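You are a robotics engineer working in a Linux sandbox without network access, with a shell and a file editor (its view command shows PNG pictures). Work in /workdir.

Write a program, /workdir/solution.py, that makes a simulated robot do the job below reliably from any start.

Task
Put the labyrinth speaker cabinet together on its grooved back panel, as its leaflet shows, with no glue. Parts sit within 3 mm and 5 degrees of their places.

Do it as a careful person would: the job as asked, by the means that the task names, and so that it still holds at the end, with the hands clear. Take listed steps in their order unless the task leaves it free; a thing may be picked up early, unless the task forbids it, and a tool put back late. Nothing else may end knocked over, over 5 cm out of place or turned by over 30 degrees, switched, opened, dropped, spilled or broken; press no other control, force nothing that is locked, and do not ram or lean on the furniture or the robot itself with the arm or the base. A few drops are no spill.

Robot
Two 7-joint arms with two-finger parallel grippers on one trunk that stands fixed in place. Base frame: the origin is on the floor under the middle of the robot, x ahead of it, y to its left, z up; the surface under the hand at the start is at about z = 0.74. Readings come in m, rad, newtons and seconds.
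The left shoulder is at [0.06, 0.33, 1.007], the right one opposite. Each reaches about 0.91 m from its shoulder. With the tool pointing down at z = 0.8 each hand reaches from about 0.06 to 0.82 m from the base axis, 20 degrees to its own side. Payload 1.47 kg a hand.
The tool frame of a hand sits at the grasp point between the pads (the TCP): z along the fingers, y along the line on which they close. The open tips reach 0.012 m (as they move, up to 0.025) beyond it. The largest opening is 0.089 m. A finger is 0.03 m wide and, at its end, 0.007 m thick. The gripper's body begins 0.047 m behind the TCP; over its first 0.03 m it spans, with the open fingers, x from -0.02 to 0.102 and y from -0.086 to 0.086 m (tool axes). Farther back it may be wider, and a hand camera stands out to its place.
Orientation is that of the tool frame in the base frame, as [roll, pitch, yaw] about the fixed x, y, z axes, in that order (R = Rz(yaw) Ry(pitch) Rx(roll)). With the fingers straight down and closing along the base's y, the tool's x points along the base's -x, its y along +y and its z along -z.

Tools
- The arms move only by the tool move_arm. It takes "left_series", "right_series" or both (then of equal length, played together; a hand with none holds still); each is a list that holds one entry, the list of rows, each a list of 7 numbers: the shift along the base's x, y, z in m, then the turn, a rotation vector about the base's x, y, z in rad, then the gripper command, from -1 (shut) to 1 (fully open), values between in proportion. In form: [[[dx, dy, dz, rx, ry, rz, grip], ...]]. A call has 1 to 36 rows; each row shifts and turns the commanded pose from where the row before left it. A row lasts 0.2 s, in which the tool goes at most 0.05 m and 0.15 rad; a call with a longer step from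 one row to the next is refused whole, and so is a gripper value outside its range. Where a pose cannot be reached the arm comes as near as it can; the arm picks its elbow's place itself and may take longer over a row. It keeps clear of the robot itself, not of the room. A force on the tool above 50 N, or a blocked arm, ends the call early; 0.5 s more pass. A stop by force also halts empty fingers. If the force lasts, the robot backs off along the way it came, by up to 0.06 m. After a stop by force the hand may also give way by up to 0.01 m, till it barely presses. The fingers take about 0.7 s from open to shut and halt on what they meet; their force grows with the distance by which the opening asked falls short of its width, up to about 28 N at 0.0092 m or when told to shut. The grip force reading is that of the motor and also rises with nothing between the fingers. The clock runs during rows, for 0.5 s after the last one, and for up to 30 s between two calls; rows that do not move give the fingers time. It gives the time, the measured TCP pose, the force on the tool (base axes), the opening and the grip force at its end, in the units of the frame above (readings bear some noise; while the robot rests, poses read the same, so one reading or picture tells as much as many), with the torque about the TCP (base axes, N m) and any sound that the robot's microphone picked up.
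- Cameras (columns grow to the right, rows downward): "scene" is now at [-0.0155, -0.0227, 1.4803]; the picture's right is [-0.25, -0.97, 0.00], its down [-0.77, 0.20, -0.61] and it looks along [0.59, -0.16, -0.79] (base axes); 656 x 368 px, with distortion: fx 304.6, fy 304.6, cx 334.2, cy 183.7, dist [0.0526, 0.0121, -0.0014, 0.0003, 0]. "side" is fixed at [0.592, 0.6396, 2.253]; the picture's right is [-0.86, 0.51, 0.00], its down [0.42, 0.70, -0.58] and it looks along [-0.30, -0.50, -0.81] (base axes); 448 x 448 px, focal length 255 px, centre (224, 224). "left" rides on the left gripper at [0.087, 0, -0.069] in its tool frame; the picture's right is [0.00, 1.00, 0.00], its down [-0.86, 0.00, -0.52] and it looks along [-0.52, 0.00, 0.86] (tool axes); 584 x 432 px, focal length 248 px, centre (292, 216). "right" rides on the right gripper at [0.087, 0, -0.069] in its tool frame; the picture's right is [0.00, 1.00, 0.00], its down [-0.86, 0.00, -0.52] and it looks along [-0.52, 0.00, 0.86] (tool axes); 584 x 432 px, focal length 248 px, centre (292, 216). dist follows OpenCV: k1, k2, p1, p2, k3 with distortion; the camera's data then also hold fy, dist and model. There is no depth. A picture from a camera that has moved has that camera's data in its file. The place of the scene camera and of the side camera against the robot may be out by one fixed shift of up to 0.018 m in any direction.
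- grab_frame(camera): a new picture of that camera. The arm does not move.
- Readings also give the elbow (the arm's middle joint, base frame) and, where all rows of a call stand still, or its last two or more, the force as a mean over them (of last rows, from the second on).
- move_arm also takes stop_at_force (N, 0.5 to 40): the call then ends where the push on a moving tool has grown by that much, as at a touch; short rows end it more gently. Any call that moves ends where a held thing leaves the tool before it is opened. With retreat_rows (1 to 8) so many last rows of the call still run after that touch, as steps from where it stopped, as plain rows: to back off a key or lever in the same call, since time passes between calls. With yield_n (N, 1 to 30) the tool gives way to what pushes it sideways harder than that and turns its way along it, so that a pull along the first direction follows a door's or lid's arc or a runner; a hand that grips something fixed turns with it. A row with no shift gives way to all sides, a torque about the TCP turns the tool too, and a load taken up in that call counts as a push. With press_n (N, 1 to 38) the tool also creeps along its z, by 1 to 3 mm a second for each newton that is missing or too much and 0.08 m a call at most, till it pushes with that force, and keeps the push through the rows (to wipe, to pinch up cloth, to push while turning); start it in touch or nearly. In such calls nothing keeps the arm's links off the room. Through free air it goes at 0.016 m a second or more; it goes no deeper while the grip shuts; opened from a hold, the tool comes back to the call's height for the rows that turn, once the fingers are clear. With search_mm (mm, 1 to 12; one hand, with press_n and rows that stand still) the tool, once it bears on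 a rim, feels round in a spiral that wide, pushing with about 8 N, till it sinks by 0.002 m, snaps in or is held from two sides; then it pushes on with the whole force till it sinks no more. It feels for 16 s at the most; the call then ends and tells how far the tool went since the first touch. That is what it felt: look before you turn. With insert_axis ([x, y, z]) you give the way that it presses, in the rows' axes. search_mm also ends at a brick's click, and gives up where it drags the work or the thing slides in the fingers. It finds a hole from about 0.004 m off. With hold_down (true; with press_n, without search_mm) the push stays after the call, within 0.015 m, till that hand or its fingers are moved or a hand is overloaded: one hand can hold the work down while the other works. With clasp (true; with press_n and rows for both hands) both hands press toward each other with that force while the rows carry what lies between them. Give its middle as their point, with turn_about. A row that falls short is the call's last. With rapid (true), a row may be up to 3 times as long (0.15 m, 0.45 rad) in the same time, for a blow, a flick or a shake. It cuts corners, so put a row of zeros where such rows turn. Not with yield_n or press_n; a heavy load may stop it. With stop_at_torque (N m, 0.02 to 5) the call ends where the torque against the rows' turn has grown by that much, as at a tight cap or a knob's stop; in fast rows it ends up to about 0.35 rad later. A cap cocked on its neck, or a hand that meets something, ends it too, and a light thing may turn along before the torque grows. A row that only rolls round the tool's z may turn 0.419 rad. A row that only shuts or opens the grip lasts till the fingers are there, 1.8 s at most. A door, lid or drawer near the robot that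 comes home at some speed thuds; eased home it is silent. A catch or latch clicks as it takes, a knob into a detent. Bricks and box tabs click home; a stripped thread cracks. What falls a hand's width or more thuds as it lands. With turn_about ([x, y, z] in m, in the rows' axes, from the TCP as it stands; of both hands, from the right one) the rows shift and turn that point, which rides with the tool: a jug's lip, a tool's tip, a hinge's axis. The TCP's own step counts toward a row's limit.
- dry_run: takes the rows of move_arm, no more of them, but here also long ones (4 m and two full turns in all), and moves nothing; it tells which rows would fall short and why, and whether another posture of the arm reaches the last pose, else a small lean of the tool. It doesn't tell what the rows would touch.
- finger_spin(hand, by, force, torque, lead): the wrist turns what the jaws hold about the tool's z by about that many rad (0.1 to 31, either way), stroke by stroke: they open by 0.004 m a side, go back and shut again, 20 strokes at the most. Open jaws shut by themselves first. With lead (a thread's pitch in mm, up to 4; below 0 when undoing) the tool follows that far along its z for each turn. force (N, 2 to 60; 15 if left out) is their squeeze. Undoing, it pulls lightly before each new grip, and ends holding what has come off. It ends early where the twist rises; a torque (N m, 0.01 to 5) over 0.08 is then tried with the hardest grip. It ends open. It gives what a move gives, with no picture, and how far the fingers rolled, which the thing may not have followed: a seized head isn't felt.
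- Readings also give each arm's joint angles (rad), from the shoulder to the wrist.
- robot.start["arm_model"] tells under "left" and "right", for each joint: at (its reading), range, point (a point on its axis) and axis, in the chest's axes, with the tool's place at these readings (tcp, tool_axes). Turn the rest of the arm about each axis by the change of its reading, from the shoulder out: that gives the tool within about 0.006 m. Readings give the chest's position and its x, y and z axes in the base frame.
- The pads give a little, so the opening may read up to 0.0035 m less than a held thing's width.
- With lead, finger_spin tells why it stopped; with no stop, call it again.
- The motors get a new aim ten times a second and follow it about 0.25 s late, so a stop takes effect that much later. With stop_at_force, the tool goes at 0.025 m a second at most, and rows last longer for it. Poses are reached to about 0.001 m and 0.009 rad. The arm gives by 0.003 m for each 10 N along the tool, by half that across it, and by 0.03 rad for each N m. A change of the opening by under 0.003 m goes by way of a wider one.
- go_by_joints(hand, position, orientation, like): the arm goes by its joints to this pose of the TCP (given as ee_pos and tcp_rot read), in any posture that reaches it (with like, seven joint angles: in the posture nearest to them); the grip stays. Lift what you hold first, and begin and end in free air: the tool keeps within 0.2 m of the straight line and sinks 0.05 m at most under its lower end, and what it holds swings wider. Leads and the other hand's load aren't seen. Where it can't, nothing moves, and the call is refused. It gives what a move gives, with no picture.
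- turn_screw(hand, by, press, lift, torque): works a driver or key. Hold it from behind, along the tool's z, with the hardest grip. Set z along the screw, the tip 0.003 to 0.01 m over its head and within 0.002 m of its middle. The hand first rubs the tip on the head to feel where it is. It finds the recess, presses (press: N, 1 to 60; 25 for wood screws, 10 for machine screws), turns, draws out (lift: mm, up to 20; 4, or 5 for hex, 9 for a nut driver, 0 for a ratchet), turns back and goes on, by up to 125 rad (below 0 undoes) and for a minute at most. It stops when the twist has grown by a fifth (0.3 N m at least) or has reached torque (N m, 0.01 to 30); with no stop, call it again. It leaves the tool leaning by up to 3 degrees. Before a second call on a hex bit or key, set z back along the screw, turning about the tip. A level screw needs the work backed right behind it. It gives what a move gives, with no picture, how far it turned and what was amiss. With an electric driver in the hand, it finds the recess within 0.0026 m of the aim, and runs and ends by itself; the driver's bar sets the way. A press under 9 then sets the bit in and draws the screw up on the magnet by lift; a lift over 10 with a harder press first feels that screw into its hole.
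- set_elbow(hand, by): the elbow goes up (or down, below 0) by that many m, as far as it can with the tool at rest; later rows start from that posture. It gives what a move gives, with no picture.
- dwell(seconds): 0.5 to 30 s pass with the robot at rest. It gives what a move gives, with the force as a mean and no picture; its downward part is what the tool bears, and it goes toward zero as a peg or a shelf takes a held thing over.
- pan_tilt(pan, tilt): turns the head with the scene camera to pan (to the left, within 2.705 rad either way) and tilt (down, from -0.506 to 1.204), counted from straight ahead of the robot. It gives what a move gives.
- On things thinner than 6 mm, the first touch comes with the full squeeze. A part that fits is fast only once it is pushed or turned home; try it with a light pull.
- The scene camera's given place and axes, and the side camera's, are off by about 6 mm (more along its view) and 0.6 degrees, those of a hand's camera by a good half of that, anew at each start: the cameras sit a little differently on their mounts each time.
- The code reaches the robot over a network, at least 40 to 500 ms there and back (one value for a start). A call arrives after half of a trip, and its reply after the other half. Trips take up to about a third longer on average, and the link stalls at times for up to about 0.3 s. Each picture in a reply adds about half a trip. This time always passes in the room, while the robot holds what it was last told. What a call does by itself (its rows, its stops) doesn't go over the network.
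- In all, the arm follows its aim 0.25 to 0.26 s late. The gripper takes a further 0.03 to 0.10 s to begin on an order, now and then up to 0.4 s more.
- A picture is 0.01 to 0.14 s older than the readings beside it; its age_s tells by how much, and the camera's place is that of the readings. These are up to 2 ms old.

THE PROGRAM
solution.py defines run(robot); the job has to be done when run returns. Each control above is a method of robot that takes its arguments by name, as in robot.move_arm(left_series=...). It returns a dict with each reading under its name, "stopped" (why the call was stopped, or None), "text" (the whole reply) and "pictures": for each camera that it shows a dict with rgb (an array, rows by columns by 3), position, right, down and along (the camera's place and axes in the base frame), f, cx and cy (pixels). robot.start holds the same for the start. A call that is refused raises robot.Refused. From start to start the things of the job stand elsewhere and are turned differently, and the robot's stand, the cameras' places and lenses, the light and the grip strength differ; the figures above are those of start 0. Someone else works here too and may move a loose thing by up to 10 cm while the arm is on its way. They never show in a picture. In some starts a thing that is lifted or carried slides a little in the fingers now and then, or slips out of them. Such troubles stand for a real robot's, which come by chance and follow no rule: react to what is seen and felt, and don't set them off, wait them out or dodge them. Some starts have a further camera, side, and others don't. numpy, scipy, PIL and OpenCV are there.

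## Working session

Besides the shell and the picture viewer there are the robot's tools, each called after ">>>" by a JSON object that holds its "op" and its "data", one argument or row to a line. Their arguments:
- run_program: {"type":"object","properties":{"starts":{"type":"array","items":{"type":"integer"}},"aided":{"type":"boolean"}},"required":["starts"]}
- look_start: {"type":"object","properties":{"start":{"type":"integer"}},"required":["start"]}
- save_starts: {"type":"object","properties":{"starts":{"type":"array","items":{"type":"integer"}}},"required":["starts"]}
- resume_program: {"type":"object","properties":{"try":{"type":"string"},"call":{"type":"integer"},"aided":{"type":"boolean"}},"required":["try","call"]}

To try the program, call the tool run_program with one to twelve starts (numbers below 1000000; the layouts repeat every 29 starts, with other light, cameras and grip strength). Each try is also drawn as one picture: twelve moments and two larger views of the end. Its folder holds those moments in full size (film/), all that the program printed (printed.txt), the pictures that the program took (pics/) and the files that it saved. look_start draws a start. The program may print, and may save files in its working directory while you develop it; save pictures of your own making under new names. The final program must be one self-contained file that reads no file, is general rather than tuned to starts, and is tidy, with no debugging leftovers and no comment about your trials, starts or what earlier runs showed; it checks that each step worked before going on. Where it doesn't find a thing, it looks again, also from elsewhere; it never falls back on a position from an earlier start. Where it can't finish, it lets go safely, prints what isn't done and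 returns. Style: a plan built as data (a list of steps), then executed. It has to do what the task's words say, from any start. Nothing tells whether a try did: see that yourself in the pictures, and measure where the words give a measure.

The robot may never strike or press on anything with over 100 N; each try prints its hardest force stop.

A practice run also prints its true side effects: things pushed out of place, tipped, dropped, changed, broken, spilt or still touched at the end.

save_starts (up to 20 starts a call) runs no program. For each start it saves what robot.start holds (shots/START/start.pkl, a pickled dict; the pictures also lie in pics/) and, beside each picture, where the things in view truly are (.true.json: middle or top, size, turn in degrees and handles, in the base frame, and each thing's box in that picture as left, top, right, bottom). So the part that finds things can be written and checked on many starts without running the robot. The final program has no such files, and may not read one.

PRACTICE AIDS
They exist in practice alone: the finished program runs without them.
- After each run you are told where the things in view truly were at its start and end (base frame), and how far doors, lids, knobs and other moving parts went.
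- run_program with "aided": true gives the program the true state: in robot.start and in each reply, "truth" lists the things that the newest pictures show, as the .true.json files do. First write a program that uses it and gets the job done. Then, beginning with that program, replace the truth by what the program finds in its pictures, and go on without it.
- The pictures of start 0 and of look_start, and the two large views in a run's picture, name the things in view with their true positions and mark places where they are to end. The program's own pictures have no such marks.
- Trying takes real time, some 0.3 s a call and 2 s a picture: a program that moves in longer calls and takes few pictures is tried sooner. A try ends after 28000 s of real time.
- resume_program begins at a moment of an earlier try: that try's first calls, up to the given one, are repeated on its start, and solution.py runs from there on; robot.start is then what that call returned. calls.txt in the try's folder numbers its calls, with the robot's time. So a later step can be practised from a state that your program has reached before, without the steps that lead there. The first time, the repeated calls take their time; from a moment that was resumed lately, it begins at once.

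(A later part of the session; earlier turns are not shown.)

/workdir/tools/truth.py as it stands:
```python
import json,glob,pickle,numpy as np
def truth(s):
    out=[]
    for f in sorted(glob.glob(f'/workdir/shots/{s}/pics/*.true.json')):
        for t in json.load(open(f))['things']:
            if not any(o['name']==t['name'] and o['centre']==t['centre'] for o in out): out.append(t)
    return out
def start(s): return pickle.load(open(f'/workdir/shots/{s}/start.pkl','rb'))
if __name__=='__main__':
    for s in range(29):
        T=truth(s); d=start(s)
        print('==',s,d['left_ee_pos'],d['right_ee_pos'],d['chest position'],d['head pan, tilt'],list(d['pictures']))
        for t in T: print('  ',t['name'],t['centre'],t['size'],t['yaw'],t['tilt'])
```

View /workdir/view/scenes0.png

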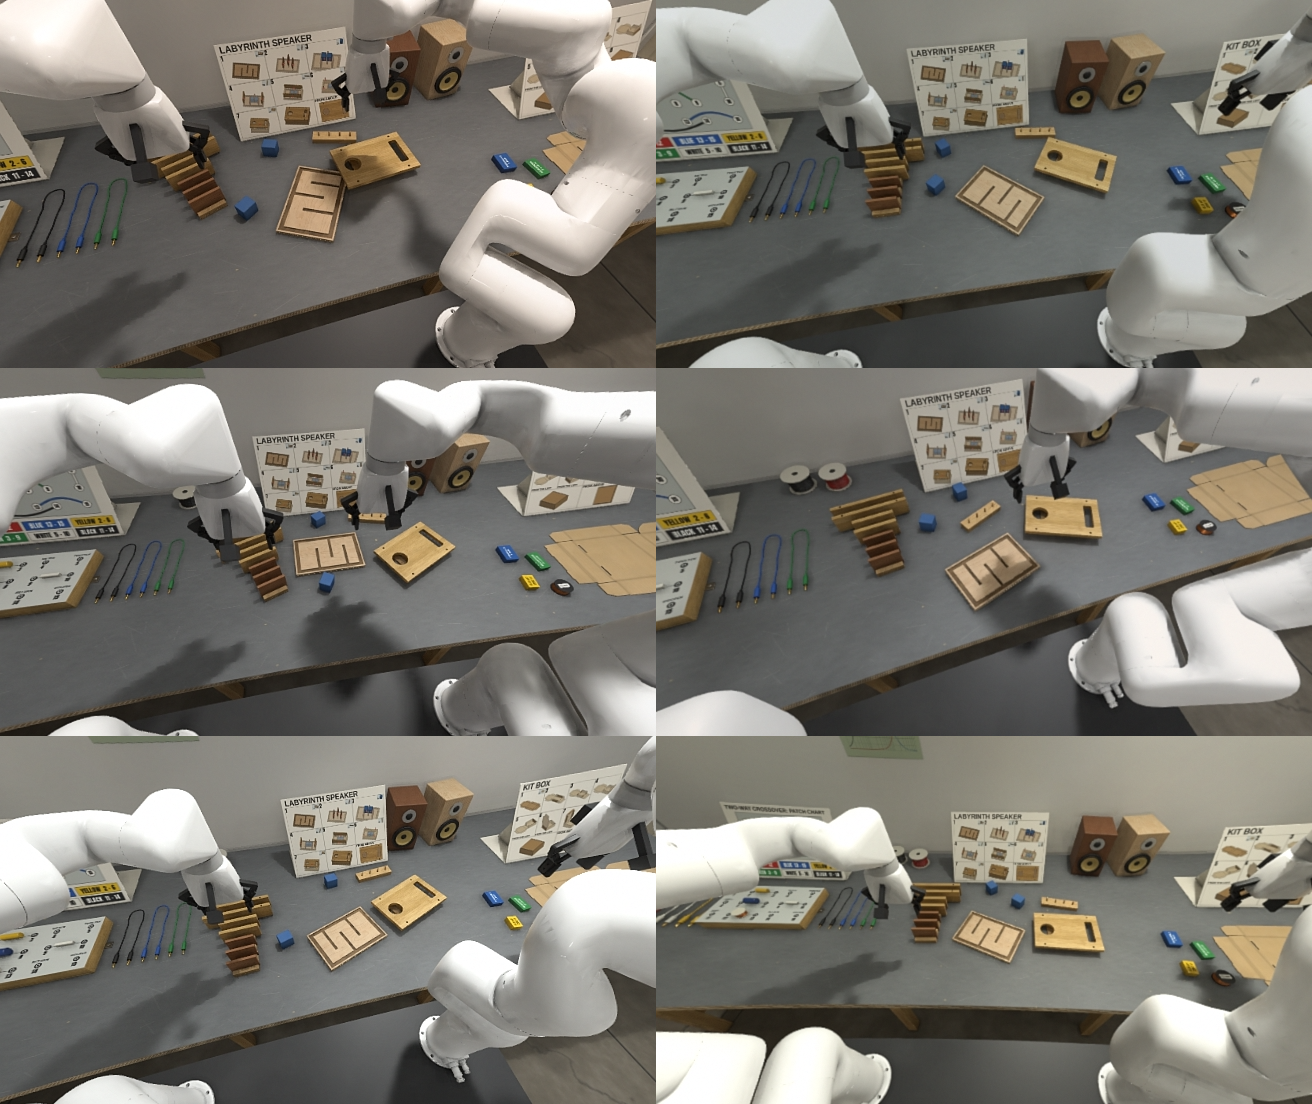

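```bash
cd /workdir; cat > tools/summ.py <<'E'
from truth import *
import collections
sz=collections.defaultdict(set)
for s in range(29):
    T=truth(s); d=start(s)
    def g(n): return [t for t in T if t['name']==n]
    for t in T: sz[t['name']].add((tuple(t['size']),t['centre'][2]))
    f=lambda t:'(%.3f,%.3f,%4d)'%(t['centre'][0],t['centre'][1],t['yaw'])
    dw=g('short dowel')
    print('%2d'%s,'P',f(g('grooved back panel')[0]),'R',f(g('short wall')[1]),'B',f(g('bamboo baffle')[0]),'F',' '.join(f(t) for t in g('foam damper')),'D',len(dw),f(dw[0]) if dw else '', 'side' in d['pictures'], [round(x,2) for x in d['left_ee_pos']],[round(x,2) for x in d['right_ee_pos']], d['left_tcp_rot'],d['right_tcp_rot'])
for k,v in sz.items(): print(k,v)
E
cd tools; python3 summ.py
```

```text
 0 P (0.498,-0.093, -26) R (0.669,0.244, -68) B (0.589,-0.308, -84) F (0.735,0.003, 159) (0.514,0.100,-142) D 4 (0.756,-0.167,-106) True [0.43, 0.17, 1.06] [0.61, -0.26, 0.99] [-3.142, 0.0, -3.141] [3.141, 0.0, -3.14]
 1 P (0.478,-0.100,-133) R (0.605,0.256, -90) B (0.565,-0.376,-122) F (0.715,0.071, 117) (0.549,0.101,-136) D 4 (0.762,-0.230, -97) True [0.43, 0.18, 1.05] [0.45, -0.67, 1.05] [-3.141, 0.0, 3.141] [3.141, 0.0, -3.142]
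 2 P (0.586,-0.079, -89) R (0.568,0.157, -69) B (0.532,-0.382, -62) F (0.452,-0.058,  62) (0.751,-0.064,-151) D 0  True [0.37, 0.11, 1.07] [0.43, -0.18, 1.05] [-3.141, 0.0, 3.141] [3.142, 0.002, -3.141]
 3 P (0.400,-0.181, 108) R (0.627,0.124, -84) B (0.508,-0.461,-114) F (0.628,-0.032, -28) (0.737,-0.170, 101) D 4 (0.590,-0.162, -65) True [0.49, 0.62, 1.03] [0.43, -0.3, 1.0] [-3.142, 0.0, -3.141] [-3.142, 0.0, -3.141]
 4 P (0.443,-0.161, 111) R (0.520,0.198, -86) B (0.530,-0.427, -66) F (0.470,0.053,  18) (0.712,-0.162,   8) D 3 (0.718,-0.299, -83) True [0.43, 0.16, 1.0] [0.31, -0.64, 1.08] [3.142, 0.0, -3.141] [3.142, 0.0, 3.141]
 5 P (0.533,0.024,  66) R (0.635,0.269, -89) B (0.541,-0.270, -93) F (0.789,0.020, -57) (0.705,-0.095, -37) D 4 (0.714,-0.220,-100) True [0.46, 0.28, 0.98] [0.46, -0.66, 1.01] [3.142, 0.0, 3.141] [-3.141, 0.0, -3.141]
 6 P (0.465,-0.001,   1) R (0.622,0.218,-103) B (0.517,-0.286,-126) F (0.673,-0.088,-125) (0.721,-0.180,  10) D 1 (0.725,-0.260, -63) True [0.44, 0.68, 1.03] [0.35, -0.61, 1.02] [3.141, 0.0, 3.142] [-3.141, 0.0, 3.141]
 7 P (0.562,-0.012, -92) R (0.543,0.231, -69) B (0.549,-0.374, -65) F (0.395,0.003,  50) (0.704,-0.086, -97) D 4 (0.720,-0.177, -83) True [0.45, 0.25, 1.01] [0.45, -0.67, 0.98] [3.141, 0.0, -3.141] [-3.141, 0.0, -3.142]
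 8 P (0.547,0.017, 122) R (0.629,0.257, -93) B (0.595,-0.285,-100) F (0.743,0.101, -87) (0.727,-0.029, -27) D 4 (0.748,-0.107, -84) True [0.4, 0.23, 1.05] [0.44, -0.16, 1.05] [-3.141, 0.0, 3.142] [-3.141, 0.002, -3.141]
 9 P (0.541,-0.128,-100) R (0.636,0.187, -95) B (0.524,-0.424,-109) F (0.721,-0.024,-114) (0.694,-0.145, 100) D 0  True [0.47, 0.64, 0.99] [0.32, -0.63, 1.03] [-3.142, 0.0, -3.141] [-3.142, 0.0, 3.141]
10 P (0.429,-0.030,  21) R (0.509,0.242, -86) B (0.539,-0.247,-104) F (0.689,0.080, -64) (0.697,-0.313, -27) D 4 (0.701,-0.061, -82) True [0.49, 0.21, 0.99] [0.41, -0.21, 1.06] [-3.142, 0.0, 3.141] [3.141, 0.0, -3.142]
11 P (0.490,-0.034,  34) R (0.580,0.216, -74) B (0.484,-0.384, -61) F (0.691,-0.003,-103) (0.764,0.023, -20) D 4 (0.718,-0.106, -71) True [0.4, 0.23, 1.06] [0.46, -0.66, 1.08] [-3.141, 0.0, -3.142] [3.142, 0.0, 3.141]
12 P (0.501,-0.189,  18) R (0.653,0.182, -82) B (0.604,-0.395, -98) F (0.698,-0.064, 129) (0.517,0.008,  53) D 1 (0.743,-0.214, -80) True [0.47, 0.65, 1.06] [0.33, -0.63, 1.05] [3.141, 0.0, -3.142] [-3.142, 0.0, -3.141]
13 P (0.499,-0.150, -53) R (0.590,0.144, -80) B (0.543,-0.473, -76) F (0.704,-0.058, -25) (0.775,0.163, 175) D 4 (0.720,-0.244, -84) True [0.44, 0.13, 1.01] [0.34, -0.62, 1.06] [-3.142, 0.0, 3.142] [3.141, 0.0, -3.141]
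14 P (0.492,-0.076, -88) R (0.632,0.248, -91) B (0.474,-0.356, -89) F (0.596,0.118, -83) (0.622,-0.203,-179) D 2 (0.659,-0.276,-112) True [0.46, 0.66, 1.03] [0.34, -0.62, 1.0] [3.141, 0.0, -3.142] [-3.141, 0.0, -3.141]
15 P (0.476,-0.041,-172) R (0.545,0.257, -73) B (0.559,-0.296, -87) F (0.563,0.112, -51) (0.666,0.008, 180) D 4 (0.702,-0.137, -86) True [0.43, 0.17, 1.0] [0.43, -0.16, 1.05] [3.141, 0.0, 3.142] [-3.141, 0.001, 3.141]
16 P (0.493,0.027, 153) R (0.650,0.333, -66) B (0.483,-0.265, -88) F (0.747,0.101, 170) (0.758,-0.017,   9) D 4 (0.735,-0.140, -91) True [0.47, 0.27, 1.0] [0.57, -0.2, 0.98] [3.141, 0.0, -3.14] [-3.142, 0.0, -3.14]
17 P (0.597,-0.015,-180) R (0.605,0.231, -82) B (0.500,-0.317,-104) F (0.837,0.343,  70) (0.763,-0.302,-156) D 4 (0.664,-0.222, -79) True [0.43, 0.17, 1.07] [0.43, -0.17, 1.07] [-3.142, 0.0, -3.141] [-3.141, 0.002, -3.141]
18 P (0.577,-0.170, 101) R (0.581,0.195, -65) B (0.559,-0.395,-103) F (0.736,-0.090, -15) (0.752,-0.417, -87) D 0  True [0.46, 0.06, 0.98] [0.4, -0.23, 1.08] [3.141, 0.0, -3.141] [-3.142, 0.0, -3.141]
19 P (0.415,-0.051, 177) R (0.629,0.202, -70) B (0.551,-0.354, -79) F (0.623,0.015,-137) (0.700,-0.046, -25) D 4 (0.705,-0.161, -96) True [0.46, 0.2, 1.04] [0.44, -0.15, 1.06] [-3.142, 0.0, -3.142] [3.142, 0.002, 3.141]
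20 P (0.469,-0.060,-110) R (0.631,0.168, -77) B (0.514,-0.358, -68) F (0.685,0.002,  75) (0.700,-0.090, 111) D 4 (0.699,-0.235, -75) True [0.44, 0.14, 1.06] [0.4, -0.23, 1.08] [-3.141, 0.0, 3.141] [-3.141, 0.0, -3.14]
21 P (0.456,0.026, 107) R (0.623,0.230, -93) B (0.536,-0.356,-112) F (0.649,-0.151,-171) (0.898,-0.256,   6) D 4 (0.722,-0.210, -89) True [0.43, 0.17, 1.05] [0.35, -0.6, 1.08] [-3.141, 0.0, -3.141] [-3.141, 0.0, -3.142]
22 P (0.413,-0.188,  17) R (0.593,0.155, -75) B (0.566,-0.469, -77) F (0.615,-0.082,-106) (0.724,-0.180,  88) D 4 (0.616,-0.177, -70) True [0.49, 0.62, 1.02] [0.47, -0.32, 1.03] [3.142, 0.0, -3.141] [3.141, 0.0, 3.142]
23 P (0.530,-0.081, -53) R (0.565,0.246, -98) B (0.526,-0.380, -70) F (0.731,-0.024, 110) (0.466,0.109, -49) D 4 (0.713,-0.249, -91) True [0.41, 0.21, 1.03] [0.42, -0.2, 1.08] [3.141, 0.0, 3.142] [-3.142, 0.0, 3.141]
24 P (0.585,-0.070, -90) R (0.603,0.237, -90) B (0.510,-0.383, -64) F (0.422,-0.108, -50) (0.764,-0.055,  48) D 2 (0.710,-0.234, -92) True [0.49, 0.21, 0.99] [0.35, -0.6, 1.03] [3.141, 0.0, -3.141] [-3.141, 0.0, 3.141]
25 P (0.435,0.094,   6) R (0.620,0.292, -68) B (0.531,-0.308,-116) F (0.861,0.233,-112) (0.723,-0.358, 162) D 4 (0.710,-0.095, -80) True [0.47, 0.25, 1.02] [0.43, -0.17, 1.02] [3.141, 0.0, -3.14] [3.142, 0.0, 3.141]
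26 P (0.470,-0.123,  50) R (0.515,0.198,-119) B (0.474,-0.399, -88) F (0.653,-0.016, 168) (0.728,-0.138,-125) D 4 (0.697,-0.231, -77) True [0.43, 0.16, 1.03] [0.49, -0.23, 0.99] [-3.142, 0.0, 3.142] [3.141, 0.0, -3.142]
27 P (0.535,-0.130, -15) R (0.532,0.246, -67) B (0.539,-0.333,-113) F (0.895,0.173,-135) (0.452,0.092,-111) D 1 (0.724,-0.247, -94) True [0.4, 0.23, 1.08] [0.43, -0.17, 1.07] [-3.141, 0.0, -3.141] [-3.142, 0.002, -3.141]
28 P (0.507,-0.101,  26) R (0.660,0.245, -89) B (0.532,-0.387,-109) F (0.696,-0.012, 172) (0.601,0.151, -79) D 4 (0.713,-0.195, -91) True [0.34, 0.62, 0.98] [0.45, -0.66, 1.0] [3.141, 0.0, 3.141] [3.141, 0.0, 3.141]
grooved back panel {((0.24, 0.16, 0.015), 0.747)}
long wall {((0.23, 0.012, 0.06), 0.778)}
short wall {((0.125, 0.012, 0.06), 0.778)}
walnut divider {((0.088, 0.009, 0.06), 0.778)}
foam damper {((0.039, 0.046, 0.046), 0.763)}
short dowel {((0.006, 0.006, 0.03), 0.764)}
bamboo baffle {((0.24, 0.16, 0.012), 0.774)}
panel rest {((0.12, 0.1, 0.028), 0.754)}
blue terminal pack {((0.062, 0.044, 0.021), 0.75)}
panel rack {((0.08, 0.28, 0.02), 0.75)}
dowel block {((0.15, 0.04, 0.02), 0.75)}
black banana plug {((0.012, 0.012, 0.056), 0.746)}
yellow capacitor {((0.046, 0.032, 0.021), 0.75)}
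black coil {((0.048, 0.048, 0.021), 0.75)}
blue banana plug {((0.012, 0.012, 0.056), 0.746)}
green banana plug {((0.012, 0.012, 0.056), 0.746)}
```

>>> {"op": "look_start", "data": {
  "start": 8
}}

```text
time_s: 0.0
left_ee_pos: [0.3996, 0.2337, 1.0457]
left_tcp_rot: [-3.141, 0.0, 3.142]
left_contact_force: [0.1, 0.6, 0.4]
left_torque: [-0.02, 0.01, 0.0]
left_gripper_width: 0.0889
left_gripper_force: 0.0
left_joint angles: [0.635, -0.45, -0.29, 2.227, -0.127, 1.349, -2.74]
left_elbow: [0.0031, 0.3928, 1.2942]
right_ee_pos: [0.4357, -0.1569, 1.0537]
right_tcp_rot: [-3.141, 0.002, -3.141]
right_contact_force: [-0.1, -0.6, -0.5]
right_torque: [-0.01, -0.05, 0.0]
right_gripper_width: 0.0889
right_gripper_force: 0.1
right_joint angles: [1.499, -0.394, -0.892, 2.018, -0.311, 1.386, -2.438]
right_elbow: [0.0952, -0.417, 1.2908]
chest position: [-0.0, -0.0001, 1.007]
chest axes: [[1.0, 0.0004, 0.0], [-0.0004, 1.0, 0.0], [0.0, 0.0, 1.0]]
head pan, tilt: [-0.105, 0.895]
pictures: runs/003_start8/pics/000_scene.png, runs/003_start8/pics/000_right.png, runs/003_start8/pics/000_left.png, runs/003_start8/pics/000_side.png
```

View /workdir/runs/003_start8/pics/000_right.png

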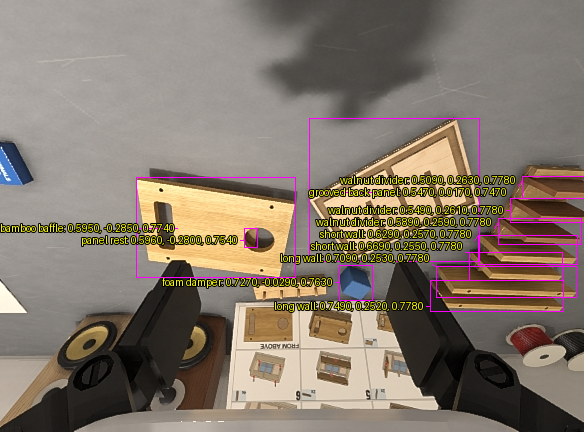

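```bash
cd /workdir; python3 -c "
import cv2,numpy as np
for k in range(0,29,9):
    ims=[cv2.imread(f'shots/{s}/pics/000_scene.png')[20:290,100:560] if s<29 else np.zeros((270,460,3),np.uint8) for s in range(k,k+9)]
    for i,im in enumerate(ims): cv2.putText(im,str(k+i),(5,260),0,0.8,(0,0,255),2)
    cv2.imwrite(f'view/scenes{k//9}.png',np.vstack([np.hstack(ims[i:i+3]) for i in (0,3,6)]))
"
```

```text
(no output)
```

View /workdir/view/scenes2.png

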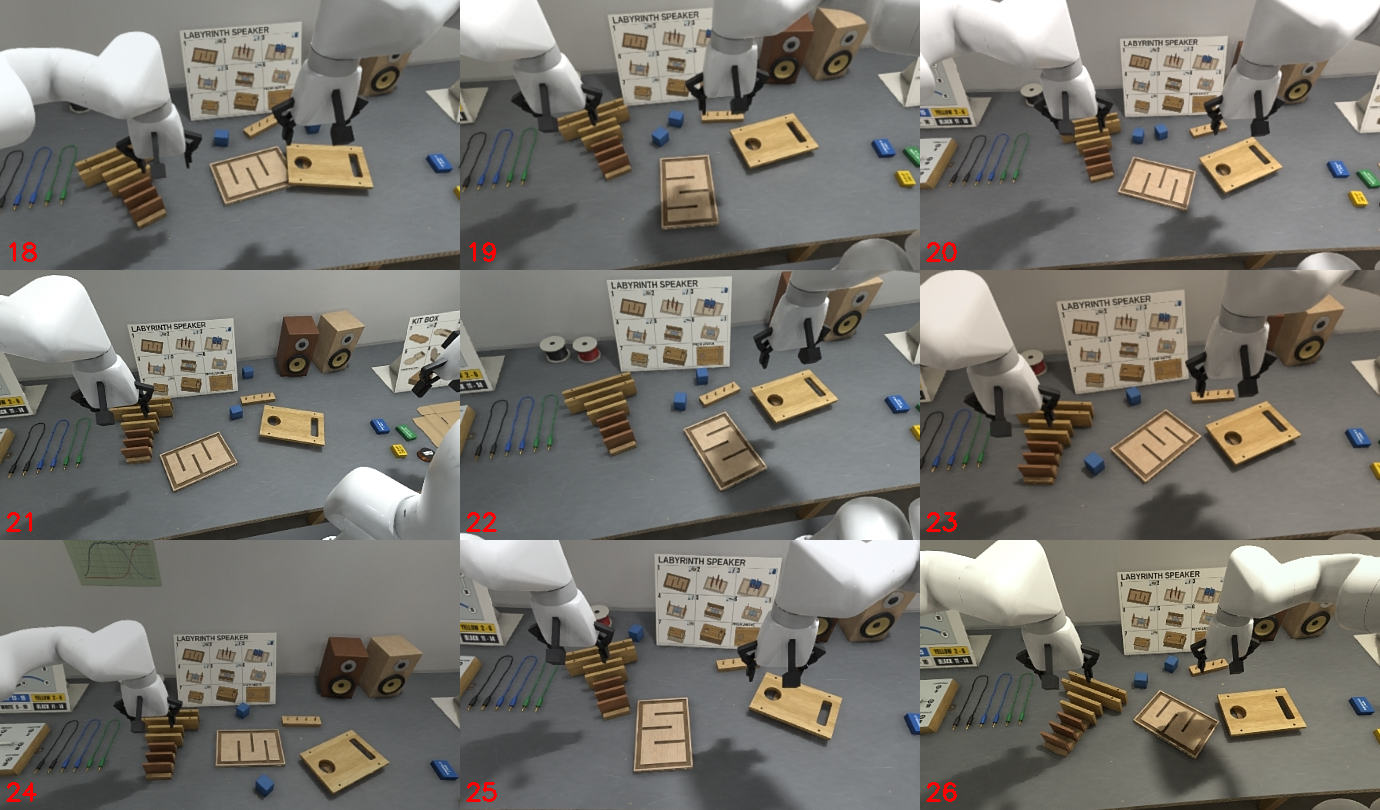

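```bash
cd /workdir; cat > tools/geo.py <<'E'
import numpy as np, json
def cam(f):
    d=json.load(open(f)); 
    for k in ('position','right','down','along'): d[k]=np.array(d[k])
    return d
def ray(c,u,v):
    r=c['along']+c['right']*(u-c['cx'])/c['f']+c['down']*(v-c['cy'])/c['f']; return r/np.linalg.norm(r)
def onz(c,u,v,z):
    r=ray(c,u,v); return c['position']+r*(z-c['position'][2])/r[2]
E
cd tools; python3 -c "
from geo import *
c=cam('../start0/pics/000_scene.json')
print(onz(c,238,141,.74),onz(c,356,124,.74))
for u,v in ((213,41),(347,27)):
    r=ray(c,u,v); print([ (c['position']+r*t).round(3) for t in (0.95,1.0,1.05,1.1)])
"
cat > /workdir/solution.py <<'E'
import numpy as np, time, os, pickle
from scipy.spatial.transform import Rotation as Rot

def run(robot):
    print(os.getcwd(), os.listdir('.'))
    print([a for a in dir(robot) if not a.startswith('_')])
    st = robot.start
    pose = {h: (np.array(st[h+'_ee_pos']), Rot.from_euler('xyz', st[h+'_tcp_rot'])) for h in ('left','right')}
    def go(h, p, R, grip=1):
        p0, R0 = pose[h]
        d = np.array(p)-p0; w = (R*R0.inv()).as_rotvec()
        n = int(max(1, np.ceil(np.linalg.norm(d)/0.04), np.ceil(np.linalg.norm(w)/0.14)))
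        t=time.time()
        r = robot.move_arm(**{h+'_series': [[list(d/n)+list(w/n)+[grip]]*n]})
        print(time.time()-t, list(r['pictures']), r['text'])
        pose[h] = (np.array(p), R)
    D = Rot.from_euler('xyz', [np.pi,0,np.pi])
    def tilt(a): return Rot.from_euler('y', -a, degrees=True)*D
    go('left', [0.43,0.4,1.06], D)
    go('right', [0.62,-0.09,1.0], tilt(30))
    r=robot.grab_frame(camera='right'); print(r['text'], list(r))
    go('right', [0.74,-0.0,0.92], tilt(30))
    robot.grab_frame(camera='right')
    go('right', [0.74,-0.12,0.92], tilt(30))
    robot.grab_frame(camera='right')
    go('right', [0.72,-0.12,0.84], tilt(30))
    robot.grab_frame(camera='right')
    go('right', [0.72,-0.0,0.84], tilt(30))
    robot.grab_frame(camera='right')
    go('right', [0.6,-0.1,1.0], D)
E
```

```text
[0.80264272 0.10557105 0.74      ] [ 0.78295419 -0.31369745  0.74      ]
[array([0.835, 0.087, 1.072]), array([0.88 , 0.093, 1.051]), array([0.925, 0.099, 1.029]), array([0.97 , 0.104, 1.008])]
[array([ 0.807, -0.275,  1.078]), array([ 0.851, -0.288,  1.057]), array([ 0.894, -0.302,  1.036]), array([ 0.937, -0.315,  1.015])]
```

>>> {"op": "run_program", "data": {
  "starts": [0]
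}}

```text
start 0: the program ran to its end; ended at 13 s after 12 calls; force stops 0; side effects: none; picture: runs/004_start0/film.png
truly, at the start (base frame, m): grooved back panel middle [0.498, -0.093, 0.747], turned -26.0 degrees; long wall middle [0.781, 0.288, 0.778], turned -68.0 degrees; long wall middle [0.744, 0.274, 0.778], turned -68.0 degrees; short wall middle [0.706, 0.259, 0.778], turned -68.0 degrees; short wall middle [0.669, 0.244, 0.778], turned -68.0 degrees; walnut divider middle [0.632, 0.229, 0.778], turned -68.0 degrees; walnut divider middle [0.595, 0.215, 0.778], turned -68.0 degrees; walnut divider middle [0.558, 0.2, 0.778], turned -68.0 degrees; foam damper middle [0.735, 0.003, 0.763], turned 159.0 degrees; foam damper middle [0.514, 0.1, 0.763], turned -142.0 degrees; short dowel middle [0.756, -0.167, 0.764], turned -106.0 degrees; short dowel middle [0.746, -0.202, 0.764], turned -106.0 degrees; short dowel middle [0.735, -0.236, 0.764], turned -106.0 degrees; short dowel middle [0.725, -0.271, 0.764], turned -106.0 degrees; bamboo baffle middle [0.589, -0.308, 0.774], turned -84.0 degrees; panel rest middle [0.588, -0.303, 0.754], turned -84.0 degrees
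truly, at the end (base frame, m): grooved back panel middle [0.498, -0.093, 0.747], turned -26.0 degrees; long wall middle [0.781, 0.288, 0.778], turned -68.0 degrees; long wall middle [0.744, 0.274, 0.778], turned -68.0 degrees; short wall middle [0.706, 0.259, 0.778], turned -68.0 degrees; short wall middle [0.669, 0.244, 0.778], turned -68.0 degrees; walnut divider middle [0.632, 0.229, 0.778], turned -68.0 degrees; walnut divider middle [0.595, 0.215, 0.778], turned -68.0 degrees; walnut divider middle [0.558, 0.2, 0.778], turned -68.0 degrees; foam damper middle [0.735, 0.003, 0.763], turned 159.0 degrees; foam damper middle [0.514, 0.1, 0.763], turned -142.0 degrees; short dowel middle [0.756, -0.167, 0.764], turned -106.0 degrees; short dowel middle [0.746, -0.202, 0.764], turned -106.0 degrees; short dowel middle [0.735, -0.236, 0.764], turned -106.0 degrees; short dowel middle [0.725, -0.271, 0.764], turned -106.0 degrees; bamboo baffle middle [0.589, -0.308, 0.774], turned -84.0 degrees; dowel block middle [0.74, -0.219, 0.75], turned -106.0 degrees
eft_tcp_rot: [-3.142, 0.0, -3.141]
left_contact_force: [0.4, -1.0, -0.5]
left_torque: [-0.01, -0.03, -0.01]
left_gripper_width: 0.0887
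left_gripper_force: 0.1
left_joint angles: [0.637, -0.464, -0.653, 2.119, -0.279, 1.407, -3.058]
left_elbow: [0.0046, 0.4102, 1.2847]
right_ee_pos: [0.7187, -0.1183, 0.8411]
right_tcp_rot: [3.138, 0.527, 3.138]
right_contact_force: [0.7, -0.5, 0.4]
right_torque: [-0.05, 0.0, -0.03]
right_gripper_width: 0.0889
right_gripper_force: 0.0
right_joint angles: [-0.407, 0.922, 0.977, 1.635, -1.412, 0.773, -1.962]
right_elbow: [0.3079, -0.3909, 1.1602]
right joints allow a turn about the tool's z of: [6.283, -1.047]
chest position: [-0.0001, -0.0001, 1.007]
chest axes: [[1.0, 0.0, 0.0001], [0.0, 1.0, 0.0], [-0.0001, 0.0, 1.0]]
head pan, tilt: [-0.257, 0.913]
0.7720458507537842 [] time_s: 10.6
left_ee_pos: [0.4301, 0.3971, 1.0583]
left_tcp_rot: [-3.142, 0.0, -3.141]
left_contact_force: [0.3, -0.3, -0.6]
left_torque: [0.02, 0.02, 0.01]
left_gripper_width: 0.0887
left_gripper_force: 0.1
left_joint angles: [0.637, -0.463, -0.653, 2.119, -0.279, 1.407, -3.058]
left_elbow: [0.0046, 0.4102, 1.2847]
right_ee_pos: [0.7192, -0.0011, 0.8436]
right_tcp_rot: [3.138, 0.525, 3.138]
right_contact_force: [0.1, 0.6, -0.4]
right_torque: [-0.03, -0.01, -0.02]
right_gripper_width: 0.0889
right_gripper_force: 0.0
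right_joint angles: [-0.093, 1.038, 0.953, 1.365, -1.4, 0.923, -1.915]
right_elbow: [0.3296, -0.3106, 1.1291]
right joints allow a turn about the tool's z of: [5.061, -1.047]
chest position: [0.0, -0.0001, 1.007]
chest axes: [[1.0, 0.0, 0.0], [0.0, 1.0, 0.0], [0.0, 0.0, 1.0]]
head pan, tilt: [-0.257, 0.913]
0.9986169338226318 [] time_s: 13.2
left_ee_pos: [0.43, 0.3972, 1.0583]
left_tcp_rot: [-3.142, 0.0, -3.141]
left_contact_force: [-0.5, 1.3, -0.2]
left_torque: [0.01, -0.02, 0.01]
left_gripper_width: 0.0887
left_gripper_force: 0.1
left_joint angles: [0.637, -0.464, -0.653, 2.119, -0.279, 1.407, -3.058]
left_elbow: [0.0046, 0.4102, 1.2847]
right_ee_pos: [0.6013, -0.1014, 1.0023]
right_tcp_rot: [3.14, 0.004, -3.142]
right_contact_force: [-0.7, -0.7, 0.6]
right_torque: [-0.02, -0.01, -0.01]
right_gripper_width: 0.0889
right_gripper_force: 0.0
right_joint angles: [-0.438, 0.777, 1.318, 1.388, -0.747, 1.524, -2.318]
right_elbow: [0.2763, -0.3758, 1.2068]
right joints allow a turn about the tool's z of: [5.76, -0.873]
chest position: [0.0, -0.0001, 1.007]
chest axes: [[1.0, 0.0, 0.0], [0.0, 1.0, 0.0], [0.0, 0.0, 1.0]]
head pan, tilt: [-0.257, 0.913]
```

```bash
cd /workdir; ls -R runs/004_start0; head -60 runs/004_start0/printed.txt; cat runs/004_start0/calls.txt
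```

```text
runs/004_start0:
calls.txt
film
film.png
pics
printed.txt
solution.py

runs/004_start0/film:
00_0s.png
01_0s.png
02_6s.png
03_6s.png
04_6s.png
05_6s.png
06_13s.png
07_13s.png
08_13s.png
09_13s.png
10_13s.png
11_13s.png

runs/004_start0/pics:
000_left.json
000_left.png
000_right.json
000_right.png
000_scene.json
000_scene.png
000_side.json
000_side.png
003_right.json
003_right.png
006_right.json
006_right.png
008_right.json
008_right.png
010_right.json
010_right.png
012_right.json
012_right.png
/workdir/runs/004_start0 ['.link', 'solution.py', 'printed.txt', 'pics']
['Refused', 'start']
1.151054859161377 [] time_s: 2.5
left_ee_pos: [0.4302, 0.3969, 1.0584]
left_tcp_rot: [-3.142, 0.0, -3.141]
left_contact_force: [-0.5, -1.1, 0.5]
left_torque: [0.0, -0.01, -0.03]
left_gripper_width: 0.0887
left_gripper_force: 0.1
left_joint angles: [0.637, -0.463, -0.653, 2.119, -0.279, 1.407, -3.056]
left_elbow: [0.0046, 0.4102, 1.2847]
right_ee_pos: [0.6059, -0.2643, 0.9882]
right_tcp_rot: [3.141, 0.0, -3.14]
right_contact_force: [-0.8, -0.3, 0.4]
right_torque: [0.03, 0.04, -0.01]
right_gripper_width: 0.0889
right_gripper_force: 0.0
right_joint angles: [-0.906, 0.74, 1.438, 1.611, -0.738, 1.452, -2.55]
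right_elbow: [0.2254, -0.4582, 1.2206]
left joints allow a turn about the tool's z of: [0.873, -6.283]
chest position: [0.0, -0.0001, 1.007]
chest axes: [[1.0, 0.0, 0.0], [0.0, 1.0, 0.0], [0.0, 0.0, 1.0]]
head pan, tilt: [-0.257, 0.913]
0.6739189624786377 [] time_s: 4.2
left_ee_pos: [0.4302, 0.3967, 1.0585]
left_tcp_rot: [-3.142, 0.0, -3.141]
left_contact_force: [0.2, 0.1, 0.3]
left_torque: [0.0, -0.01, -0.04]
left_gripper_width: 0.0887
left_gripper_force: 0.1
left_joint angles: [0.637, -0.463, -0.653, 2.119, -0.279, 1.407, -3.056]
left_elbow: [0.0046, 0.4102, 1.2847]
right_ee_pos: [0.6195, -0.0907, 1.0004]
right_tcp_rot: [-3.136, 0.524, -3.14]
right_contact_force: [0.3, -1.0, -1.0]
right_torque: [0.05, 0.0, 0.02]
right_gripper_width: 0.0889
right_gripper_force: 0.1
right_joint angles: [-0.716, 0.548, 1.403, 1.874, -1.077, 0.939, -2.023]
right_elbow: [0.215, -0.3964, 1.2541]
right joints allow a turn about the tool's z of: [5.411, -1.047]
chest position: [0.0, -0.0003, 1.007]
chest axes: [[1.0, 0.0, 0.0], [0.0, 1.0, 0.0002], [0.0, -0.0002, 1.0]]
head pan, tilt: [-0.257, 0.913]
taken ['stopped', 'text', 'taken', 'pictures']
0.6716592311859131 [] time_s: 5.8
left_ee_pos: [0.43, 0.3974, 1.0583]
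left_tcp_rot: [-3.142, 0.0, -3.141]
left_contact_force: [0.5, 0.4, 0.6]
left_torque: [-0.01, 0.01, 0.03]
left_gripper_width: 0.0887
left_gripper_force: 0.0
left_joint angles: [0.637, -0.463, -0.653, 2.119, -0.279, 1.407, -3.058]
left_elbow: [0.0046, 0.4102, 1.2847]
right_ee_pos: [0.7391, -0.0002, 0.9214]
right_tcp_rot: [3.138, 0.522, 3.136]
right_contact_force: [0.1, -0.6, 0.4]
right_torque: [0.0, 0.05, 0.0]
right_gripper_width: 0.0889
right_gripper_force: 0.1
1 2.5 s move_arm
2 4.2 s move_arm
3 4.2 s grab_frame
4 5.8 s move_arm
5 5.9 s grab_frame
6 7.2 s move_arm
7 7.3 s grab_frame
8 8.5 s move_arm
9 8.6 s grab_frame
10 10.6 s move_arm
11 10.6 s grab_frame
12 13.2 s move_arm
```

View /workdir/runs/004_start0/film.png

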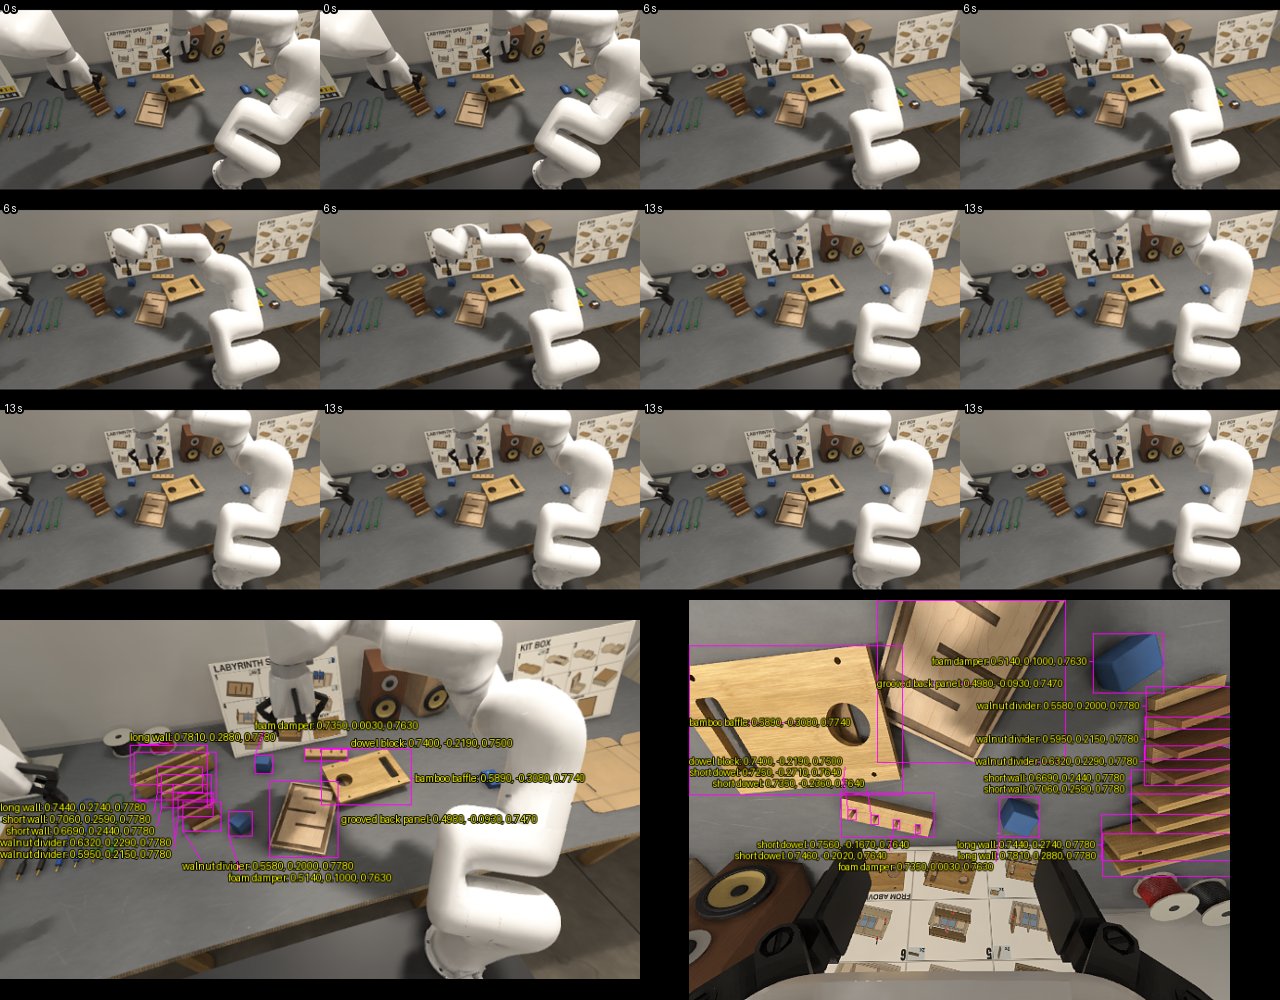

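```bash
cd /workdir; python3 -c "
import cv2,numpy as np
ims=[cv2.resize(cv2.imread(f'runs/004_start0/pics/{k:03d}_right.png')[::-1,::-1],None,fx=1.6,fy=1.6,interpolation=cv2.INTER_CUBIC) for k in (6,8,10,12)]
cv2.imwrite('view/a.png',np.vstack([np.hstack(ims[:2]),np.hstack([ims[3],ims[2]])]))
"
```

```text
(no output)
```

View /workdir/view/a.png

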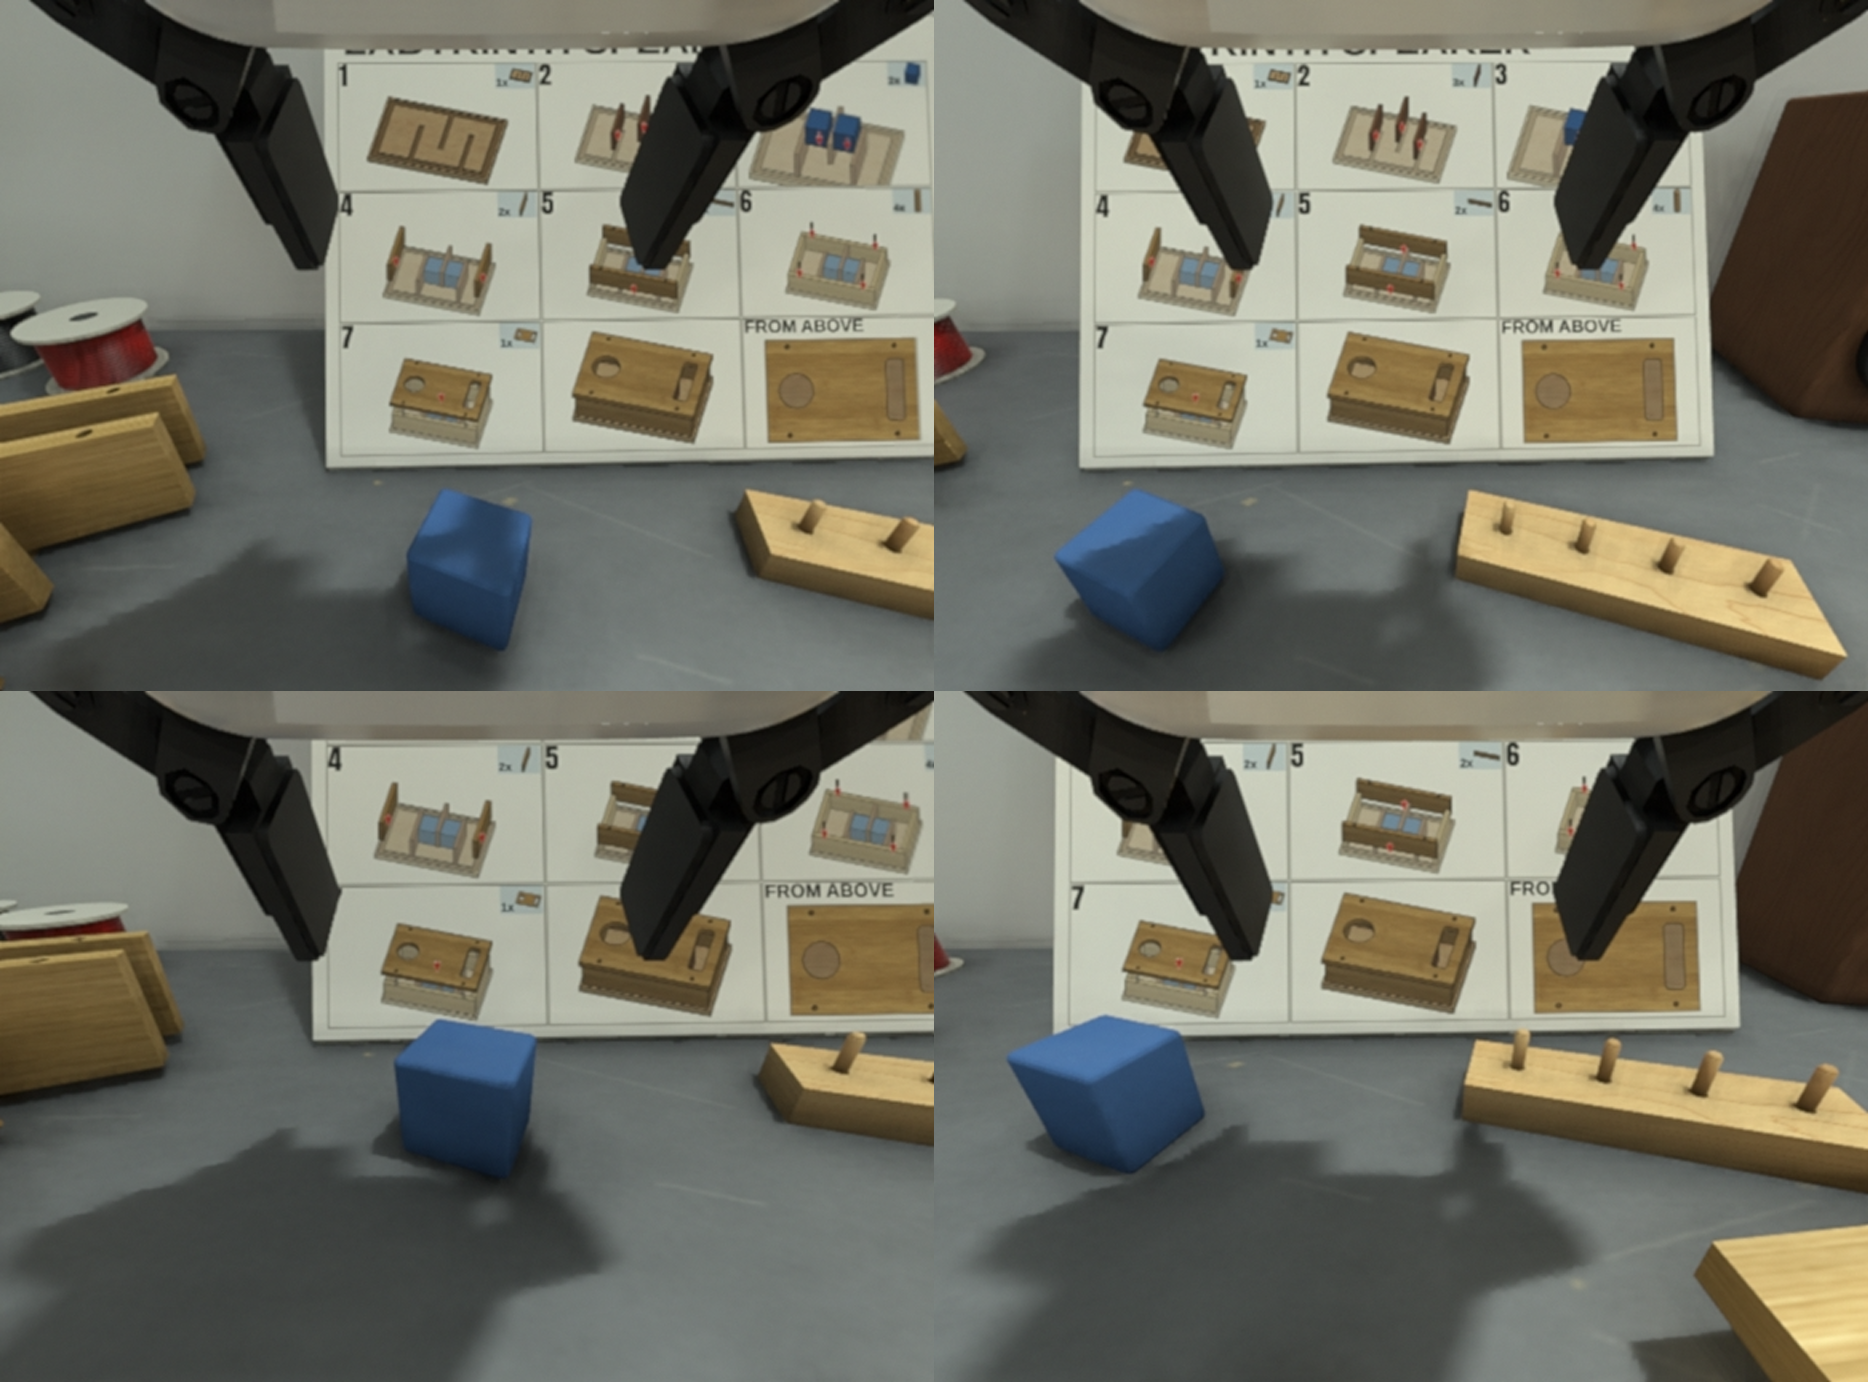

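```bash
cd /workdir/tools; python3 -c "
from geo import *
def tri(obs):
    A=np.zeros((3,3));b=np.zeros(3)
    for k,u,v in obs:
        c=cam(f'../runs/004_start0/pics/{k:03d}_right.json'); r=ray(c,583-u/1.6,431-v/1.6); M=np.eye(3)-np.outer(r,r); A+=M;b+=M@c['position']
    return np.linalg.solve(A,b).round(4)
print('BL',tri([(6,326,467),(8,1080-934,468),(12,313,1040-691)]))
print('BR',tri([(8,1713-934,456),(10,1739-934,1027-691)]))
print('p4 TL',tri([(6,339,191),(8,1095-934,192),(12,327,745-691)]))
print('p2 TL',tri([(6,537,63),(8,1296-934,63)]))
print('p8 TL',tri([(6,542,321),(8,1298-934,321),(12,543,884-691)]))
print('p9 TL',tri([(6,742,318),(8,1499-934,318),(12,762,882-691),(10,1507-934,881-691)]))
"

```

```text
BL [0.818  0.0912 0.7396]
BR [ 0.8236 -0.327   0.7421]
p4 TL [0.91   0.0836 0.8973]
p2 TL [ 0.9564 -0.0497  0.9725]
p8 TL [ 0.8688 -0.0509  0.8211]
p9 TL [ 0.8703 -0.1861  0.8215]
```

```bash
cd /workdir; cat > /workdir/solution.py <<'E'
import numpy as np, time, os, pickle
from scipy.spatial.transform import Rotation as Rot

def run(robot):
    st = robot.start
    pose = {h: (np.array(st[h+'_ee_pos']), Rot.from_euler('xyz', st[h+'_tcp_rot'])) for h in ('left','right')}
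    grips={'left':1,'right':1}
    def go(h, p, R, grip=1):
        p0, R0 = pose[h]
        d = np.array(p)-p0; w = (R*R0.inv()).as_rotvec()
        n = int(max(1, np.ceil(np.linalg.norm(d)/0.04), np.ceil(np.linalg.norm(w)/0.14)))
        r = robot.move_arm(**{h+'_series': [[list(d/n)+list(w/n)+[grip]]*n]})
        print(h, np.round(p,4), r[h+'_ee_pos'], r[h+'_tcp_rot'], r[h+'_joint angles'], r['stopped'])
        pose[h] = (np.array(p), R)
    D = Rot.from_euler('xyz', [np.pi,0,np.pi])
    def tilt(a, yaw=0): return Rot.from_euler('z', yaw, degrees=True)*Rot.from_euler('y', -a, degrees=True)*D
    go('left', [0.43,0.45,1.06], D)
    go('right', [0.7,-0.09,1.02], tilt(60))
    n=np.array([-.866,0,.5]); up=np.array([.5,0,.866])
    for c in ([.934,.017,.935],[.934,-.118,.935],[.934,-.253,.935],[.89,-.253,.86],[.89,-.118,.86],[.89,.017,.86]):
        go('right', np.array(c)+0.04*up+0.035*n, tilt(60))
        robot.grab_frame(camera='right')
    go('right', [0.7,-0.1,1.02], tilt(60))
    # panel
    go('right', [0.55,-0.093,0.9], tilt(-20))
    robot.grab_frame(camera='right')
    go('right', [0.5,-0.093,0.83], tilt(0))
    robot.grab_frame(camera='right')
    go('right', [0.62,-0.3,0.9], tilt(-20))
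    robot.grab_frame(camera='right')
    go('right', [0.62,-0.3,0.85], tilt(0))
    robot.grab_frame(camera='right')
    go('right', [0.5,-0.4,1.0], tilt(0))
    go('left', [0.65,0.24,0.95], tilt(-10))
    robot.grab_frame(camera='left')
    go('left', [0.78,0.27,0.88], tilt(0))
    robot.grab_frame(camera='left')
    go('left', [0.6,0.2,0.86], tilt(0))
    robot.grab_frame(camera='left')
    go('left', [0.65,0.2,0.9], tilt(0,90))
    robot.grab_frame(camera='left')
E
```

```text
(no output)
```

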